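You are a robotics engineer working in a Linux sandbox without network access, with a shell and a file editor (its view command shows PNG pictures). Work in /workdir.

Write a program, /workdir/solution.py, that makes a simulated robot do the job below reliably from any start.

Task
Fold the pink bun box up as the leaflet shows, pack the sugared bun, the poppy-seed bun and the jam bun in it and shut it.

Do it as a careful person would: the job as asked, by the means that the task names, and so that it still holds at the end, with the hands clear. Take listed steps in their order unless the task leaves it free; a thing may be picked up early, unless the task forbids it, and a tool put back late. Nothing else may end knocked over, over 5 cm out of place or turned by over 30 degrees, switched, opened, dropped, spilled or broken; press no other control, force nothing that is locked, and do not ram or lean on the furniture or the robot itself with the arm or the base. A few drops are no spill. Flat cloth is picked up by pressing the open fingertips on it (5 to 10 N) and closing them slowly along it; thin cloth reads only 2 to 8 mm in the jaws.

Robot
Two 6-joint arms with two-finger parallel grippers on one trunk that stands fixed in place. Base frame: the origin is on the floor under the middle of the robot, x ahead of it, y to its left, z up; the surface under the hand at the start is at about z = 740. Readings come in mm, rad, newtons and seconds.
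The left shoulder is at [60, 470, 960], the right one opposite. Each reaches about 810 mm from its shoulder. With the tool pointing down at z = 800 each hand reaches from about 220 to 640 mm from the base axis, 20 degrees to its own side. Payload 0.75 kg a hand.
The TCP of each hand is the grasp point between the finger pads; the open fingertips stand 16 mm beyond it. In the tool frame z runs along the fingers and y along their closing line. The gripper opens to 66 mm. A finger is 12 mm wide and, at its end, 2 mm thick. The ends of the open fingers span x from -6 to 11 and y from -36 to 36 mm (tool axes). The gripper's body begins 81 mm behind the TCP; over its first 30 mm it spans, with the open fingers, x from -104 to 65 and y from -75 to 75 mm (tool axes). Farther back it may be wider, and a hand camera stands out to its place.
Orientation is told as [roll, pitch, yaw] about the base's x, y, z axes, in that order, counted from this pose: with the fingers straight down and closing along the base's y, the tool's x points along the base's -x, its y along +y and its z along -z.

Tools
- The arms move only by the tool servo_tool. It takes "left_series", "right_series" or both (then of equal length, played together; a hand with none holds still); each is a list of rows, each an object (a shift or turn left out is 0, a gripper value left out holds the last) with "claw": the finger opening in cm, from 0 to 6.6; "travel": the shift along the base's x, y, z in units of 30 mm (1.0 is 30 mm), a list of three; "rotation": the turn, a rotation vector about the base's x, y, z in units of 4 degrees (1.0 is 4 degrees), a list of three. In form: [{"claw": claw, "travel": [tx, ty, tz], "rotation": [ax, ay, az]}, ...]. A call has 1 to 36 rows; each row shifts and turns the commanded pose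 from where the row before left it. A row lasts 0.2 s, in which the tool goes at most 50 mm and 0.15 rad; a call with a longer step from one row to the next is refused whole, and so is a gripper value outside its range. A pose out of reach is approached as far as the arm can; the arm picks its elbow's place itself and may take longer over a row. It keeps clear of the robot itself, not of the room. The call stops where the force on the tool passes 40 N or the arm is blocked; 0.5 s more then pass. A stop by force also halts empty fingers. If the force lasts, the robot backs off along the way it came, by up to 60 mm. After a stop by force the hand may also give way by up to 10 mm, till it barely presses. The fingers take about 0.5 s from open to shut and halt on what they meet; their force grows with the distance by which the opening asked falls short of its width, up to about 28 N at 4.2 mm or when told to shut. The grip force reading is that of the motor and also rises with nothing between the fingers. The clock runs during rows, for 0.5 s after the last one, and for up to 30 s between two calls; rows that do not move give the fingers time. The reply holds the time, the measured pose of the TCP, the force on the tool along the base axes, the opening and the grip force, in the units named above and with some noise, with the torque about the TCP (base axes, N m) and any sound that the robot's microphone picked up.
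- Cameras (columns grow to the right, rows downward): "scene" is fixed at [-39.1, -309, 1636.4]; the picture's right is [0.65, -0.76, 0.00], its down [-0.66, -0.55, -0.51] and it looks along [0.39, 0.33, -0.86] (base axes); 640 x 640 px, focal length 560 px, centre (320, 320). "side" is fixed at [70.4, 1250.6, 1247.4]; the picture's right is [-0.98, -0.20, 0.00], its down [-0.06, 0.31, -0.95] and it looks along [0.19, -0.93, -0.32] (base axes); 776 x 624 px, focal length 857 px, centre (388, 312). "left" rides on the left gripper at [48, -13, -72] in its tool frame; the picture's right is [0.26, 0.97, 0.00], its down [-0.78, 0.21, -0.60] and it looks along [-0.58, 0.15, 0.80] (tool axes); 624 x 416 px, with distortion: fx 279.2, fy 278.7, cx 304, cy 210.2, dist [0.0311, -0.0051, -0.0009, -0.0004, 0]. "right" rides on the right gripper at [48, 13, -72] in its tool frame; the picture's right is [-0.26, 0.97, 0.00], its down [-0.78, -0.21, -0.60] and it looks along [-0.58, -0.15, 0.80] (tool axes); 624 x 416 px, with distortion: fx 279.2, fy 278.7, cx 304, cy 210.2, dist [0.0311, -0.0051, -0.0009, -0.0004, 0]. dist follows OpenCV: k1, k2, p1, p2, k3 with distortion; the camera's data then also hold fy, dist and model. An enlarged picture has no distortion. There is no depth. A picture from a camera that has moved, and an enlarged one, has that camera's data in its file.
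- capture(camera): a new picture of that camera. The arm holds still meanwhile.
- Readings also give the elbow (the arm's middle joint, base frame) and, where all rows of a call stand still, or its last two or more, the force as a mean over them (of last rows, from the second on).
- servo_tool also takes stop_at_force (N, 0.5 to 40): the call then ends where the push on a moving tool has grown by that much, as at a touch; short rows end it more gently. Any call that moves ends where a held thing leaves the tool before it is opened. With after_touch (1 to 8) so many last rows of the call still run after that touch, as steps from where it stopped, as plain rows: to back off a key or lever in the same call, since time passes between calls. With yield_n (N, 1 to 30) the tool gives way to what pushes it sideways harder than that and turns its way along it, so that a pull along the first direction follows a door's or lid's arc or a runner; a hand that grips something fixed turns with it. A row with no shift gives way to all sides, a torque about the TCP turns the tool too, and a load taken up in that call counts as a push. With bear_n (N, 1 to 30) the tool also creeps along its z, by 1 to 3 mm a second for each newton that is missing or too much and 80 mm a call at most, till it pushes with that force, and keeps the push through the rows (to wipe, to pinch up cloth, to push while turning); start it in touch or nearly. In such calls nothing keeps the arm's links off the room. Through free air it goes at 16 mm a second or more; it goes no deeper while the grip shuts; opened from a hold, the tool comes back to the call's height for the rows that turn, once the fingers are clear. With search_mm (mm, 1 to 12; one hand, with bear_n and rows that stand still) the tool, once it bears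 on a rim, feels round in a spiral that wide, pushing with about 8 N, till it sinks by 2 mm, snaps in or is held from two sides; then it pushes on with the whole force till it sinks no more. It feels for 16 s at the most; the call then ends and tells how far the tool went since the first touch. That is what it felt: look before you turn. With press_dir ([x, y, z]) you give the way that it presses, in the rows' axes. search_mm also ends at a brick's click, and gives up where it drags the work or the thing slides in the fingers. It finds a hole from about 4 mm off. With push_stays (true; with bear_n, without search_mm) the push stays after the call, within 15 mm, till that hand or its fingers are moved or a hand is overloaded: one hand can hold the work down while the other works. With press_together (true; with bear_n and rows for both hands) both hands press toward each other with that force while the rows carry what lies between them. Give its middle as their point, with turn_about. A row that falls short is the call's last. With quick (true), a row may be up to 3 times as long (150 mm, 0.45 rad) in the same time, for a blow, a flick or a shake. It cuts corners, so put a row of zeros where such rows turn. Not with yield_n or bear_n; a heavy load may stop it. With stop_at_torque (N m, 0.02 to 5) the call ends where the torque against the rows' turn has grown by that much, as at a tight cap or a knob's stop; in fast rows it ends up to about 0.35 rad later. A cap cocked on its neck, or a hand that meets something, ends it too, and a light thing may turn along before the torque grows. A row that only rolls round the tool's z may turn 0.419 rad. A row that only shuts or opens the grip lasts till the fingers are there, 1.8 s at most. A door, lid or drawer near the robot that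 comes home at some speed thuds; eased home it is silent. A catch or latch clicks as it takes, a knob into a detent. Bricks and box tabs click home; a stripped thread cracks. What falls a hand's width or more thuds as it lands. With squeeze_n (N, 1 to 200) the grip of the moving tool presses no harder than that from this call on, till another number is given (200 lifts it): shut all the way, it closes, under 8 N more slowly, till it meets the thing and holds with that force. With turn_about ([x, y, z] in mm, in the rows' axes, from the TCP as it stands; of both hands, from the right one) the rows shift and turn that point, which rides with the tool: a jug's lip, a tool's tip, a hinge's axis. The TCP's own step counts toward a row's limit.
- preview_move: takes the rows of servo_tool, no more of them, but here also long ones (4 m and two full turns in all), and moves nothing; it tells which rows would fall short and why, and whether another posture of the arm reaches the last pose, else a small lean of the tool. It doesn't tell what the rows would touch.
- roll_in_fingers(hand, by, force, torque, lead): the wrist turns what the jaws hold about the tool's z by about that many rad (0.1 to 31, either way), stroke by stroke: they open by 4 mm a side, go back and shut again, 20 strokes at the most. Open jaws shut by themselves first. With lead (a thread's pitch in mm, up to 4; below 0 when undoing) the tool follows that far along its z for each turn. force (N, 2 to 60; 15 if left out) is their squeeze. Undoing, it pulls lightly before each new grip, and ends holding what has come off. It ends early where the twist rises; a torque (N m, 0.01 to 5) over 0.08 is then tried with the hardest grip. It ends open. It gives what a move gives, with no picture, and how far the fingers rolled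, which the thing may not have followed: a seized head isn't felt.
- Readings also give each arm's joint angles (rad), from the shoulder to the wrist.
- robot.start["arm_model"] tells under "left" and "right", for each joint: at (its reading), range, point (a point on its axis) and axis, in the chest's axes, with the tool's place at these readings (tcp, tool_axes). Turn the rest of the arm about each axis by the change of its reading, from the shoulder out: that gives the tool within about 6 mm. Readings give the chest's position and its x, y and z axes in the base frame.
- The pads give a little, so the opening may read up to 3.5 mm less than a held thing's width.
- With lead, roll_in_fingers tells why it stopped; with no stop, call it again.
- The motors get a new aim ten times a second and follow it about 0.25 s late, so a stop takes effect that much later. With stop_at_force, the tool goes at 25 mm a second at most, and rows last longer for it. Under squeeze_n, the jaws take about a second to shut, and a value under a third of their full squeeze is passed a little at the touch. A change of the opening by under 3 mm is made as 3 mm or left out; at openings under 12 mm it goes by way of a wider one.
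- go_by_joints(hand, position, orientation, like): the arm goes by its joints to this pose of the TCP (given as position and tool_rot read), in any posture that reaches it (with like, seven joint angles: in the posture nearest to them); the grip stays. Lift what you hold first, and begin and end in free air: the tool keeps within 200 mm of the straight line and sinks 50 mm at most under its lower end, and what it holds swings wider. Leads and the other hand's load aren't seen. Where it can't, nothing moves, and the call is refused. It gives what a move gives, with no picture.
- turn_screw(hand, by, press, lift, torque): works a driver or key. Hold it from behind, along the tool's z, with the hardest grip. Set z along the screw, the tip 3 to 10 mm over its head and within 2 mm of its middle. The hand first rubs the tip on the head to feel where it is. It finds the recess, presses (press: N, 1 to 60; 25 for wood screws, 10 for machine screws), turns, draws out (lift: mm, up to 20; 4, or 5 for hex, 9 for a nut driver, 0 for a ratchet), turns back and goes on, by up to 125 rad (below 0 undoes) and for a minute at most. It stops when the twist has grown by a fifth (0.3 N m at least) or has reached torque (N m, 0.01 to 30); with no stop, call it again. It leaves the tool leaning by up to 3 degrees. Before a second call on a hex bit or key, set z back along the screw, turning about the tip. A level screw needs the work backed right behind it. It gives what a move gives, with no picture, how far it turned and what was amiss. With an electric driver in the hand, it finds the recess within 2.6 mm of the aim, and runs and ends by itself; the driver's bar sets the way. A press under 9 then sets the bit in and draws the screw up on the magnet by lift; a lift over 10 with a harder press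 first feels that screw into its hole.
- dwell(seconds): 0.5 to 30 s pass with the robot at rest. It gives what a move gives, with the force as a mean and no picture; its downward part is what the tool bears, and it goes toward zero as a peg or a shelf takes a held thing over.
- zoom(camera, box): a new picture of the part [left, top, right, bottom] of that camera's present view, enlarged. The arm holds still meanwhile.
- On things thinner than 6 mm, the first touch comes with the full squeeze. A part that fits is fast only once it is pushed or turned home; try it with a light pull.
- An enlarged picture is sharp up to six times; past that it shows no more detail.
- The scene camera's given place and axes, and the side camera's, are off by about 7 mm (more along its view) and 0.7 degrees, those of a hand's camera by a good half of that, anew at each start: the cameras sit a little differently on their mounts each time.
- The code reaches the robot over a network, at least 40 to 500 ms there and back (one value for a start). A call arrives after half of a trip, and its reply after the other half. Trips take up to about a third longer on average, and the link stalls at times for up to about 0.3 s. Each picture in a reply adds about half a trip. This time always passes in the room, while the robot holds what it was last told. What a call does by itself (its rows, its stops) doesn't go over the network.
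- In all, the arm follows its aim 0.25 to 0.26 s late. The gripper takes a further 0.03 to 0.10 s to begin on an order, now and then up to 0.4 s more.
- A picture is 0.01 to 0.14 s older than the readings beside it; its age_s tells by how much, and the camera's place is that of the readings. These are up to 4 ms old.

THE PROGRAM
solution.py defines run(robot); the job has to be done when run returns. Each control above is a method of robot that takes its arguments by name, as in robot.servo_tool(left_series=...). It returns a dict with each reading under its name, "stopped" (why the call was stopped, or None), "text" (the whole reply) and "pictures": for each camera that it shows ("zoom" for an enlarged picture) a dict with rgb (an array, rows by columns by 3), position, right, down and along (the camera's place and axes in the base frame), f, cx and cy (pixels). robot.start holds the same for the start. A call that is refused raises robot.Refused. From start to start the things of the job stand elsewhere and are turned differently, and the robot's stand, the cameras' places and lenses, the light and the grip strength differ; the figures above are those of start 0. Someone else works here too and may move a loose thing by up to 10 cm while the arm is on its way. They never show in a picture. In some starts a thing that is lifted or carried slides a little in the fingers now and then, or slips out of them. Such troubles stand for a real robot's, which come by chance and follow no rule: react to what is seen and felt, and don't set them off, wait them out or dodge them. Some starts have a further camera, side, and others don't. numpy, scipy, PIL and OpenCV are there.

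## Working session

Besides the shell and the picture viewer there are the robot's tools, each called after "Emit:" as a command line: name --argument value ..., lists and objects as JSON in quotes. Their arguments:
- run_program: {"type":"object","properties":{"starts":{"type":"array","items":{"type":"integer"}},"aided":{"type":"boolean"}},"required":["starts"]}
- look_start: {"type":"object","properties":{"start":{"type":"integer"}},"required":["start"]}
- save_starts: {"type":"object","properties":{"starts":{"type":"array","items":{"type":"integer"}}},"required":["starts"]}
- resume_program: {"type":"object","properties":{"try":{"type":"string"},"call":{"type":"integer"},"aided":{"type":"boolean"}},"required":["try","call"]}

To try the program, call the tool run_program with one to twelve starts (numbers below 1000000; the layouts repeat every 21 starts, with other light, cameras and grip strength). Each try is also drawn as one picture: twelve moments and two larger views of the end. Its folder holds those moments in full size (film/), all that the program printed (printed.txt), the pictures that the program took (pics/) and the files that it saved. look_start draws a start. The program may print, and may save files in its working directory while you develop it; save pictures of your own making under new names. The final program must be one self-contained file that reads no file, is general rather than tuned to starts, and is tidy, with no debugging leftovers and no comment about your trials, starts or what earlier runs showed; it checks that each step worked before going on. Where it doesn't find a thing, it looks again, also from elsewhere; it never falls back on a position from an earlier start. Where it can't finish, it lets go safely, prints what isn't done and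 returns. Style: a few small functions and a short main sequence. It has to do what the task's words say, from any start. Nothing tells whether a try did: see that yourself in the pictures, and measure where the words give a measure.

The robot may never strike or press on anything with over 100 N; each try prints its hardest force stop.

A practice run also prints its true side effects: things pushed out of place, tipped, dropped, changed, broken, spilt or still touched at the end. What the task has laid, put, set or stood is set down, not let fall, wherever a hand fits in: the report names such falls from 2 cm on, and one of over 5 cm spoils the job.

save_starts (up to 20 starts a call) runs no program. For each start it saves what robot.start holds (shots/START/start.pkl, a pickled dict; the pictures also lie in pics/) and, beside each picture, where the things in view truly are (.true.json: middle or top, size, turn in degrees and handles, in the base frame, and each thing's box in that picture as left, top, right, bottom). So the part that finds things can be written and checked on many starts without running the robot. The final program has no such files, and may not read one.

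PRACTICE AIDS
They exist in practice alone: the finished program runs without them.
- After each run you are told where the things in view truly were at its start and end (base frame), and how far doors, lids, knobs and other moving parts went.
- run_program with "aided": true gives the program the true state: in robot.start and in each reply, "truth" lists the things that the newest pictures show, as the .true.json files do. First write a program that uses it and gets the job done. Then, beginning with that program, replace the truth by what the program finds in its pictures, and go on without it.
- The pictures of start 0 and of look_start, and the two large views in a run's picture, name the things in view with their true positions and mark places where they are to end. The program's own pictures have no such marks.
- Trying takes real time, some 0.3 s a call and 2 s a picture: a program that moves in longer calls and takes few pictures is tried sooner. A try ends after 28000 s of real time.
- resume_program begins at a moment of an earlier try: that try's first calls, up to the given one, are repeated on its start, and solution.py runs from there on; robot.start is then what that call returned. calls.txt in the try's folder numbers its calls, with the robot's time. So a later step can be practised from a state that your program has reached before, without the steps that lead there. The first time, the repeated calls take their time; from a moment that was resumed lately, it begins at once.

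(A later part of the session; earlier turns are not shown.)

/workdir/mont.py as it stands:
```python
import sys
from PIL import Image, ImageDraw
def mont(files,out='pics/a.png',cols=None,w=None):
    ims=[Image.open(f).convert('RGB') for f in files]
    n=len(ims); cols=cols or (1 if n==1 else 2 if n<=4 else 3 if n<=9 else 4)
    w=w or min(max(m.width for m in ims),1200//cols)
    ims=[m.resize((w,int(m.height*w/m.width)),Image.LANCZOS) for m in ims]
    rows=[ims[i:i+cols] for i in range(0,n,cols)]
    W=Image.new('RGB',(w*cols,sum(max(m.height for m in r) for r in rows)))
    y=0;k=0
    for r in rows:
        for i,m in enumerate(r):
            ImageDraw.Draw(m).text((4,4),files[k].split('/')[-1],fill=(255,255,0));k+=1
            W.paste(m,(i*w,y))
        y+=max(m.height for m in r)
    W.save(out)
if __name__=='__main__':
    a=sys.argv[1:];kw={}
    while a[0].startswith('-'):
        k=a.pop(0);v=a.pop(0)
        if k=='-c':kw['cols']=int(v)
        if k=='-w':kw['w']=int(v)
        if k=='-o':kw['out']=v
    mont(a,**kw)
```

```bash
cd /workdir && cat b.sh short.sh && cat dev/s7.py && wc dev/*.py
```

```text
#!/bin/bash
cat dev/s5.py dev/s7.py > /tmp/s.py; ./mk.sh /tmp/s.py "$@"
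#!/bin/bash
d=$(ls -d runs/* | sort | tail -1); echo $d
sed -E 's/ (xx)\??=-?[0-9]+//g; s/\.0([],])/\1/g; s/ +/ /g' $d/log.txt | grep -v 'look\|KEY' | cut -c1-${W:-200}
ls $d/v*.png >/dev/null 2>&1 && python3 mont.py "$@" $d/v*.png
def wpath(box, side, table, u=6, bulk=1):
    """rows: outer fingertip (far, height), lean, pitch, claw, down, inward"""
    out, path = box.v * SIDES[side], []
    for far, height, lean, pitch, claw, *push in table:
        R = aim(between(between(-UP, -out, lean), box.u, pitch), box.u * bulk)
        p = straddle(box.at(u, 105.7 * SIDES[side], height) + out * far, between(-out, UP, lean) * claw, R)
        path.append(p.moved(push=-UP * push[0] - out * push[1]) if push else p)
    return path
SWEEP = [(138, 16, 25, 0, 0), (137, 3, 25, 0, 0), (125, 3, 25, 0, 0), (121, 15, 25, 0, 0), (114, 30, 25, 3, 0), (99, 45, 25, 6, 0),
         (83, 49, 25, 8, 0), (68, 48, 25, 12, 0), (51, 43, 25, 16, 0), (39, 31, 25, 18, 0), (33, 17, 25, 18, 0), (31, 7, 25, 18, 0, 2, 0)]
RAMP = [(82, 30, 30, 5, 60), (78, 4, 30, 5, 60), (74, 1.5, 30, 5, 60, 2, 0), (66, 1.5, 30, 5, 60, 1, 2), (64, 8, 30, 5, 60, 0, 2), (59, 17, 30, 8, 62), (52, 28, 30, 12, 66), (43, 38, 30, 17, 66),
        (30, 48, 30, 22, 66), (16, 54, 30, 27, 66), (1, 56, 30, 31, 66)]
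FOLD = [(1, 56, 20, 33, 42), (1, 48, 10, 35, 36), (1, 40, 6, 36, 28), (1, 34, 4, 37, 18), (1, 32, 4, 37, 11)]
def s_prep(rig):
    CAM[0] = 'scene'; side = 'right'
    rig.hands.grip('left', 30); rig.retreat('left'); rig.hold('left', 8, 76, 26)
    rig.travel(side, wpath(rig.box, side, SWEEP)[0].moved(UP * 60, 66), 30)
    rig.locate(side)
    path = wpath(rig.box, side, SWEEP)
    rig.hands.settle({side: [path[0].moved(UP * 30), path[1]]})
    FINE[0] = (9,)
    steps(rig, side, path[2:], step=8, turn=4)
    rig.hands.wait(5)
    rig.move({side: [p.moved() for p in path[-2:5:-1]] + [path[6].moved(UP * 40, 60)]}, step=12)
    path = wpath(rig.box, side, RAMP)
    rig.hands.settle({side: [path[0].moved(UP * 50)] + path[:2]})
    FINE[0] = (1, 4, 8)
    steps(rig, side, path[2:], step=6, turn=4)
    rig.move({side: [p.moved() for p in path[-2:5:-1]] + [path[6].moved(UP * 70 - rig.box.v * 15)]}, step=12)
    rig.robot.capture(camera='scene'); st(rig, 'back', side)
def s_crank(rig):
    FINE[0] = False
    rig.retreat('left'); rig.park('right')
    raise_back(rig)
    rig.robot.snap('crank', rig.box.at(0, 0, 50), 200)
STEPS[-2:] = [('prep', s_prep), ('crank', s_crank)]
def wall_pose(box, side, finger, u, far, height, lean, roll, yaw=0, down=0, inward=0):
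    """finger +1: the upper finger's lower corner is placed, -1: the lower finger's upper corner"""
    out = box.v * SIDES[side]
    ahead, along = between(-out, box.u, yaw), between(box.u, out, yaw)
    above = between(ahead, UP, lean)
    bulk = between(along, above, roll)
    corner = between(above, -along, roll) * 33 - bulk * 4.9 * min(roll / 20, 1)
    point = box.at(u, 105.7 * SIDES[side], height) + out * far
    return Pose(point - corner * finger, aim(between(-UP, ahead, lean), bulk), 66, -UP * down - out * inward)
def arc(angle, r, gap=0): return r * cosd(angle) + (1 + gap) * sind(angle), 0.9 + r * sind(angle) - (1 + gap) * cosd(angle)
RISE = [(35, 85, 7, 57, 0), (35, 55, 7, 57, 0), (40, 55, 0, 57, 5), (50, 53, 0, 57, 18), (60, 51, 0, 60, 30), (70, 48, 0, 64, 40), (80, 46, 0, 67, 48), (90, 45, 0, 70, 53)]
def rise_path(box, side): return [wall_pose(box, side, -1, 18, *arc(a, r, g), lean, roll) for a, r, g, lean, roll in RISE]
PRESS = [(-38, -8, 68, 70, 58, 1, 0, 0), (-38, -8, 66, 70, 60, 2, 6, 0), (-38, -9, 66, 70, 60, 9, 12, 1), (-38, -10, 65, 70, 60, 11, 17, 3), (-38, -12, 64, 70, 60, 12, 20, 4), (-38, -13, 63, 70, 60, 12, 23, 4), (-38, -13, 62, 70, 60, 12, 26, 2), (-38, -13, 61, 70, 60, 12, 26, 0)]
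def press_path(box, side): return [wall_pose(box, side, 1, *row) for row in PRESS]
def s_rise(rig):
    CAM[0] = 'scene'; side = 'right'
    path = rise_path(rig.box, side)
    rig.travel(side, path[0].drawn_back(30).moved(UP * 30), 20, path + press_path(rig.box, side))
    rig.locate(side); log(rig.box.place, np.degrees(rig.arms[side].q))
    path = rise_path(rig.box, side)
    rig.hands.settle({side: path[:2]}, step=10)
    FINE[0] = (5,)
    steps(rig, side, path[2:], step=6, turn=4)
def s_press(rig):
    CAM[0] = 'scene'; side = 'right'
    FINE[0] = (7,)
    pt = lambda a: rig.box.folded({'back': a, 'left back ear': 90}).on('left back ear', 53.5 + 9, 103.5 + 40)
    for _ in range(4):
        rig.robot.capture(camera='right'); rig.robot.capture(camera='left'); rig.robot.capture(camera='side'); b = rig.robot.truth['back']['now']; st(rig, f'back {b}', 'left')
        if b > 89.8: break
        g = rig.arms['left'].goal; rig.move({'left': g.moved(pt(90.5) - pt(b), push=g.push)}, step=2)
    steps(rig, side, press_path(rig.box, side), step=3, turn=4)
STEPS += [('rise', s_rise), ('press', s_press)]
def s_see(rig):
    p = rig.box.at(-45, -103, 62)
    rig.robot.snap('r', p, 22, 'right'); rig.robot.snap('sc', p, 50, 'scene'); rig.robot.snap('l', p, 60, 'left')
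    for k in ('right outer', 'right top', 'right inner', 'right front ear', 'right back ear'):
        t = rig.robot.truth[k]; log(k, (t['centre'] - rig.box.origin) @ rig.box.R, (t['pivot'] - rig.box.origin) @ rig.box.R, t['now'])

SHOW[:] = ['right', 'back']
def s_ease(rig):
    def back(): 
        rig.robot.capture(camera='side'); rig.robot.capture(camera='scene')
        w = (rig.robot.truth['right wing']['centre'] - vec(*rig.robot.truth['box']['centre'])) @ rig.box.R
        return round(90 - np.degrees(np.arctan2(w[0] - 53.5, w[2])), 1)
    for k in range(6):
        g = rig.arms['left'].goal; rig.move({'left': g.moved(UP * (6 if k == 0 else 1.2) + rig.box.u * (2 if k == 0 else 0), push=g.push)}, step=2)
        b = back(); st(rig, f'back {b}', 'left', 'right')
    rig.robot.snap('sc', rig.box.at(0, -100, 40), 80, 'scene')
STEPS += [('ease', s_ease)]
def s_home(rig):
    box = rig.box
    rig.hands.grip('left', 30); rig.robot.capture(camera='scene'); st(rig, 'released', 'left')
    R = aim(between(between(-UP, -box.v, 35), box.u, 12), -box.u)
    P = lambda far, h, f=0: Pose(box.at(0, -105.7 - far, h), R, 0, -box.v * f)
    rig.retreat('left', 90)
    rig.travel('left', P(-60, 60), 60)
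    rig.hands.settle({'left': P(-30, 20)})
    FINE[0] = (3, 7)
    steps(rig, 'left', [P(-18, 20), P(-14, 20), P(-11, 20), P(-8, 20), P(-7, 20, 2), P(-7, 20, 4), P(-7, 20, 7), P(-7, 20, 10)], step=3)
    rig.move({'left': P(-40, 30)}); rig.robot.capture(camera='scene'); st(rig, 'off', 'left')
def s_free(rig):
    rig.retreat('left', 90)
    g = rig.arms['right'].goal; rig.move({'right': [g.moved(), g.moved(UP * 15), g.moved(UP * 15).drawn_back(60)]}, step=8)
    rig.robot.capture(camera='scene'); st(rig, 'free', 'right')
    rig.robot.snap('sc', rig.box.at(0, -60, 40), 130, 'scene')
STEPS += [('home', s_home), ('free', s_free)]
   300   1709  13673 dev/core.py
    21     51   1228 dev/d1.py
     8     19    429 dev/d2.py
   111    812   6401 dev/dbg.py
     9     24    681 dev/e1.py
    29    287   2010 dev/e10.py
    18     41    903 dev/e2.py
    22     50   1243 dev/e3.py
    29     89   1585 dev/e4.py
    32     78   2055 dev/e5.py
    29    213   1750 dev/e6.py
    12     39    640 dev/e7.py
    40    390   3043 dev/e8.py
    20    199   1498 dev/e9.py
   324   2210  17278 dev/eye.py
    71    741   4657 dev/geo.py
    16     30    942 dev/kin0.py
    97    330   4848 dev/lib0.py
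     3      9    187 dev/off.py
   183   1129   8626 dev/ops.py
   121    619   5528 dev/rig.py
    17     86    785 dev/s1.py
    21    116    983 dev/s2.py
    29    226   1712 dev/s3.py
    12     64    569 dev/s4.py
    44    192   1643 dev/s5.py
    37    271   2153 dev/s6.py
   103    942   6670 dev/s7.py
    18     36   1078 dev/t1.py
    21     78   1525 dev/t2.py
    27     82   1715 dev/t3.py
    45     95   2829 dev/t4.py
    17     33    918 dev/t5.py
    16     51    893 dev/t6.py
    26     77   1690 dev/t7.py
     7     22    502 dev/t8.py
    72    133   4818 dev/vis0.py
   104    712   5119 dev/x0.py
  2111  12285 114807 total
```

```bash
cd /workdir && cat dev/core.py
```

```text
import cv2
import numpy as np
from scipy.ndimage import map_coordinates
from scipy.optimize import least_squares
from scipy.spatial.transform import Rotation

# Lengths are in mm, forces in N; angles are in degrees except for joints and rotation vectors.

TABLE = 740.0
UP = np.array([0.0, 0.0, 1.0])
DOWNWARD = np.diag([-1.0, 1.0, -1.0])


class Trouble(Exception):
    """A step cannot be done or did not work."""


def vec(*values):
    return np.array(values, float)


def unit(v):
    return v / (np.linalg.norm(v, axis=-1, keepdims=True) + 1e-12)


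def rotation(v):
    return cv2.Rodrigues(np.asarray(v, float))[0]


def rotvec(R):
    return Rotation.from_matrix(R).as_rotvec()


def about(axis, degrees):
    return rotation(axis * np.radians(degrees))


def sind(degrees):
    return np.sin(np.radians(degrees))


def cosd(degrees):
    return np.cos(np.radians(degrees))


def between(a, b, degrees):
    """The direction that lies so many degrees from a toward b, the two being square to each other."""
    return a * cosd(degrees) + b * sind(degrees)


def aim(fingers, bulk):
    """The tool's axes for fingers that point one way, with the hand's bulky side toward another."""
    z = unit(fingers)
    x = unit(z * (bulk @ z) - bulk)
    return np.array([x, np.cross(z, x), z]).T


# ---------------------------------------------------------------- arms

LINKS = np.array([[0, 0, 0], [59.55, 0, 299.7], [0, 0, 200], [0, 0, 100], [0, 0, 104.7], [0, 0, 95]])
JOINT_LOW = vec(-3.0, -1.78, 0.1, -3.0, -1.8, -3.0)
JOINT_HIGH = vec(3.0, 1.2, 3.05, 3.0, 2.15, 3.0)
RELAXED = vec(0, 0, 1.5, 0, 1.5, 0)
STIFFNESS = vec(65, 280, 250, 50, 75, 25)
TIP_X, TIP_Z = 3.8, 15.0
CLAW_STEP = 3.3


class Pose:
    """Where the point between the fingertips is to be, with the opening and the push to exert."""

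    def __init__(self, tip, R, claw=None, push=(0, 0, 0)):
        self.tip, self.R, self.claw, self.push = np.array(tip, float), R, claw, np.array(push, float)

    def moved(self, shift=(0, 0, 0), claw=None, push=(0, 0, 0)):
        return Pose(self.tip + shift, self.R, self.claw if claw is None else claw, push)

    def drawn_back(self, distance):
        return self.moved(-self.R[:, 2] * distance)

    def toward(self, other, part):
        R = rotation(rotvec(other.R @ self.R.T) * part) @ self.R
        claw = None if None in (self.claw, other.claw) else self.claw + (other.claw - self.claw) * part
        return Pose(self.tip + (other.tip - self.tip) * part, R, claw, self.push + (other.push - self.push) * part)


class Arm:
    """Kinematics of one arm, the errors of its readings, and the give of its joints."""

    def __init__(self, name, reply):
        self.name, self.side = name, 1 if name == 'left' else -1
        self.shoulder = vec(60, 470 * self.side, 960.2)
        self.axes = np.array([[0, 0, -1], [0, 1, 0], [0, 1, 0], [0, 0, -1], [0, 1, 0], [0, 0, -1]], float)
        self.axes[:, 2] *= self.side
        self.error = np.zeros((3, 6))
        self.bias = np.zeros(6)
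        self.read(reply)
        self.aim = self.forward(self.q + self.sag(self.q))[:2]
        self.goal = self.pose()

    def read(self, reply):
        R = Rotation.from_euler('xyz', reply[self.name + '_tool_rot']).as_matrix() @ DOWNWARD
        self.reading = np.array(reply[self.name + '_position']), R
        joints = np.delete(reply[self.name + '_joint angles'], 2)
        p, Q, J = self.forward(joints)[:3]
        miss = np.r_[(self.reading[0] - p) / 1000, rotvec(R @ Q.T) * 0.1]
        J = J * vec(1, 1, 1, 0.1, 0.1, 0.1)[:, None]
        self.q = joints + np.linalg.solve(J.T @ J + 0.01 * np.eye(6), J.T @ miss)
        self.width = reply[self.name + '_width']
        self.force = np.array(reply.get(self.name + '_mean force', reply[self.name + '_wrist_force']))

    def forward(self, q):
        p, R, points, axes = self.shoulder, np.eye(3), [], []
        for axis, angle, link in zip(self.axes, q, LINKS):
            points.append(p)
            axes.append(R @ axis)
            R = R @ rotation(axis * angle)
            p = p + R @ link
        points, axes = np.array(points), np.array(axes)
        return p, R, np.vstack([np.cross(axes, p - points).T / 1000, axes.T]), points

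    def inverse(self, p, R, near):
        wrist = p - R[:, 2] * (LINKS[4, 2] + LINKS[5, 2]) - self.shoulder
        far, upper, fore = np.linalg.norm(wrist), np.linalg.norm(LINKS[1]), LINKS[2, 2] + LINKS[3, 2]
        if not 100 < far < upper + fore - 1:
            raise Trouble(f'a pose is out of the {self.name} arm\'s reach')
        heading, slope = np.arctan2(wrist[1], wrist[0]), np.arctan2(np.hypot(*wrist[:2]), wrist[2])
        lift = slope - np.arccos((upper ** 2 + far ** 2 - fore ** 2) / (2 * upper * far))
        lift -= np.arctan2(LINKS[1, 0], LINKS[1, 2])
        dip = slope + np.arccos((fore ** 2 + far ** 2 - upper ** 2) / (2 * fore * far))
        M = (rotation([0, 0, heading]) @ rotation([0, dip, 0])).T @ R
        a, b, c = np.arctan2(M[1, 2], M[0, 2]), np.arccos(np.clip(M[2, 2], -1, 1)), np.arctan2(M[2, 1], -M[2, 0])
        options = np.array([[heading, lift, dip - lift, a, b, c], [heading, lift, dip - lift, a + np.pi, -b, c + np.pi]])
        options[:, [0, 3, 5]] *= -self.side
        options = near + (options - near + np.pi) % (2 * np.pi) - np.pi
        return options[np.argmin(np.abs(options - near).sum(1))]

    def weight(self, q):
        """Torque of the links' weight about each joint, in N m."""
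        p, R, J, points = self.forward(q)
        centres = [(points[1] + points[2]) / 2, (points[2] + points[4]) / 2, points[4] * 0.45 + p * 0.55 - R[:, 0] * 12]
        torque = np.zeros(6)
        for centre, newtons, last in zip(centres, (7.8, 7.8, 8.8), (2, 3, 6)):
            torque[:last] += (np.cross(centre - points, -UP) * J[3:].T).sum(1)[:last] * newtons / 1000
        return torque

    def sag(self, q):
        return self.bias - self.weight(q) * vec(0, 2.1, 3.0, 8, 10, 0) / 1000

    def friction(self, q):
        return (vec(3.5, 3.5, 3.5, 3, 2.5, 5) + np.abs(self.weight(q)) * vec(0, 1.25, 1.6, 0, 0, 0)) / 1000

    def correction(self, q, error=None):
        """Shift and turn from the tool's pose as read to its true one."""
        error = self.error if error is None else error
        p, _, J, _ = self.forward(q)
        twist = J @ error[0] + np.r_[error[1, 3:] + np.cross(error[1, :3], p - self.shoulder) / 1000, error[1, :3]]
        return twist[:3], rotation(twist[3:] / 1000)

    def pose(self):
        shift, turn = self.correction(self.q)
        R = turn @ self.reading[1]
        return Pose(self.reading[0] + shift + R @ vec(TIP_X, 0, TIP_Z), R, self.width)

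    def joints_for(self, pose, near):
        tcp = pose.tip - pose.R @ vec(TIP_X, 0, TIP_Z)
        q = near
        for _ in range(2):
            shift, turn = self.correction(q)
            q = self.inverse(tcp - shift, turn.T @ pose.R, near)
        if (q < JOINT_LOW).any() or (q > JOINT_HIGH).any():
            raise Trouble(f'a pose is beyond the {self.name} arm\'s joints')
        return q

    def posture(self, poses, spare=8):
        """Joints at the first pose from which the arm can follow all the poses with a little to spare, or None."""
        poses = [pose.moved(unit(pose.tip - self.shoulder) * spare) for pose in poses]
        for flipped in (False, True):
            try:
                q = self.inverse(poses[0].tip, poses[0].R, RELAXED)
                if flipped:
                    q = (q * vec(1, 1, 1, 1, -1, 1) + vec(1, 1, 1, 2, 1, 2) * np.pi) % (2 * np.pi) - np.pi
                first = q = self.joints_for(poses[0], q)
                for before, pose in zip(poses, poses[1:]):
                    for part in (0.5, 1):
                        q = self.joints_for(before.toward(pose, part), q)
                return first
            except Trouble:
                continue
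        return None

    def reaches(self, poses):
        return self.posture(poses) is not None

    def rows(self, poses):
        """Servo rows through the poses, led ahead by what friction, weight and the push take away."""
        rows, q, lead = [], self.q, np.zeros(6)
        for pose in poses + [poses[-1], None]:
            if pose is None:
                pose, lead = poses[-1], lead * 0
            ahead = self.joints_for(pose, q)
            lead = np.where(np.abs(ahead - q) > 4e-4, np.sign(ahead - q), lead)
            q = ahead
            load = self.forward(q)[2][:3].T @ pose.push / STIFFNESS
            p, R = self.forward(q + lead * self.friction(q) + self.sag(q) + load)[:2]
            rows.append((p, R))
        claws = [poses[-1].claw] * 3
        for pose in poses[-2::-1]:
            near_start = abs(pose.claw - self.goal.claw) < CLAW_STEP
            claws.append(claws[-1] if abs(pose.claw - claws[-1]) < CLAW_STEP else self.goal.claw if near_start else pose.claw)
        self.goal, self.goal_q = poses[-1], q
        return [(*row, claw) for row, claw in zip(rows, claws[::-1])]


class Hands:
    """Moves both arms along paths of poses."""

    def __init__(self, robot):
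        self.robot = robot
        self.arms = {name: Arm(name, robot.start) for name in ('left', 'right')}
        self.heard = ''

    def take(self, reply):
        for arm in self.arms.values():
            arm.read(reply)
        self.heard += ' '.join(line for line in reply['text'].lower().split('\n') if 'click' in line)
        return reply

    def place(self, name, pose, near=RELAXED):
        """Go by the joints, which also makes the commanded pose known."""
        arm = self.arms[name]
        q = arm.joints_for(pose, near)
        p, R = arm.forward(q + arm.sag(q))[:2]
        angles = Rotation.from_matrix(R @ DOWNWARD).as_euler('xyz')
        self.take(self.robot.go_by_joints(hand=name, position=p.tolist(), orientation=angles.tolist(),
                                          like=np.insert(q, 2, 0).tolist()))
        arm.aim, arm.goal = (p, R), pose.moved(claw=arm.goal.claw)

    def sample(self, paths, step, turn):
        """Cut paths with equally many poses into steps that both hands take together."""
        last = {name: self.arms[name].goal for name in paths}
        steps = {name: [] for name in paths}
        for i in range(max(map(len, paths.values()))):
            ahead = {name: path[min(i, len(path) - 1)] for name, path in paths.items()}
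            count = 1
            for name, pose in ahead.items():
                pose = ahead[name] = pose.moved(claw=last[name].claw if pose.claw is None else None, push=pose.push)
                count = max(count, np.linalg.norm(pose.tip - last[name].tip) / step,
                            np.degrees(np.linalg.norm(rotvec(pose.R @ last[name].R.T))) / turn,
                            abs(pose.claw - last[name].claw) / 22, np.linalg.norm(pose.push - last[name].push) / 5)
            count = int(np.ceil(count - 1e-6))
            for name, pose in ahead.items():
                steps[name] += [last[name].toward(pose, (k + 1) / count) for k in range(count)]
            last = ahead
        return steps

    def move(self, paths, step=25, turn=6, **options):
        """Follow the paths, given by hand as a pose or a list of poses. Tells why it was stopped, if it was."""
        paths = {name: path if isinstance(path, list) else [path] for name, path in paths.items()}
        aims = {name: self.arms[name].rows(poses) for name, poses in self.sample(paths, step, turn).items()}
        series = {name + '_series': [] for name in aims}
        for row in zip(*aims.values()):
            shifts = [(p - self.arms[name].aim[0], rotvec(R @ self.arms[name].aim[1].T))
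                      for name, (p, R, _) in zip(aims, row)]
            parts = int(max(max(np.linalg.norm(d) / 49, np.linalg.norm(w) / 0.147) for d, w in shifts)) + 1
            for name, (p, R, claw), (d, w) in zip(aims, row, shifts):
                series[name + '_series'] += [{'travel': (d / 30 / parts).tolist(), 'claw': float(np.clip(claw / 10, 0, 6.6)),
                                              'rotation': (np.degrees(w) / 4 / parts).tolist()}] * parts
                self.arms[name].aim = p, R
        for i in range(0, len(next(iter(series.values()))), 36):
            reply = self.take(self.robot.servo_tool(**{key: rows[i:i + 36] for key, rows in series.items()}, **options))
            if 'out of reach' in reply['text']:
                raise Trouble('an arm cannot go where it has to')
            if reply['stopped']:
                for name in aims:
                    arm = self.arms[name]
                    arm.aim, arm.goal = arm.forward(arm.q + arm.sag(arm.q))[:2], arm.pose().moved(claw=arm.goal.claw)
                return reply['stopped']
        return None

    def grip(self, name, claw, squeeze=200):
        self.take(self.robot.servo_tool(**{name + '_series': [{'claw': claw / 10}]}, squeeze_n=squeeze))
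        self.arms[name].goal.claw = claw

    def wait(self, seconds):
        self.take(self.robot.dwell(seconds=seconds))

    def settle(self, paths, within=1.0, **options):
        """Move through free air, then creep up on the last poses until the readings agree."""
        stopped = self.move(paths, **options)
        for _ in range(4):
            off = {name: self.arms[name].goal for name in paths
                   if np.linalg.norm(self.arms[name].pose().tip - self.arms[name].goal.tip) > within}
            if stopped or not off:
                break
            for name in off:
                arm = self.arms[name]
                arm.bias += np.clip(arm.goal_q - arm.q, -0.01, 0.01) * 0.35
            stopped = self.move(off)
        return stopped
```

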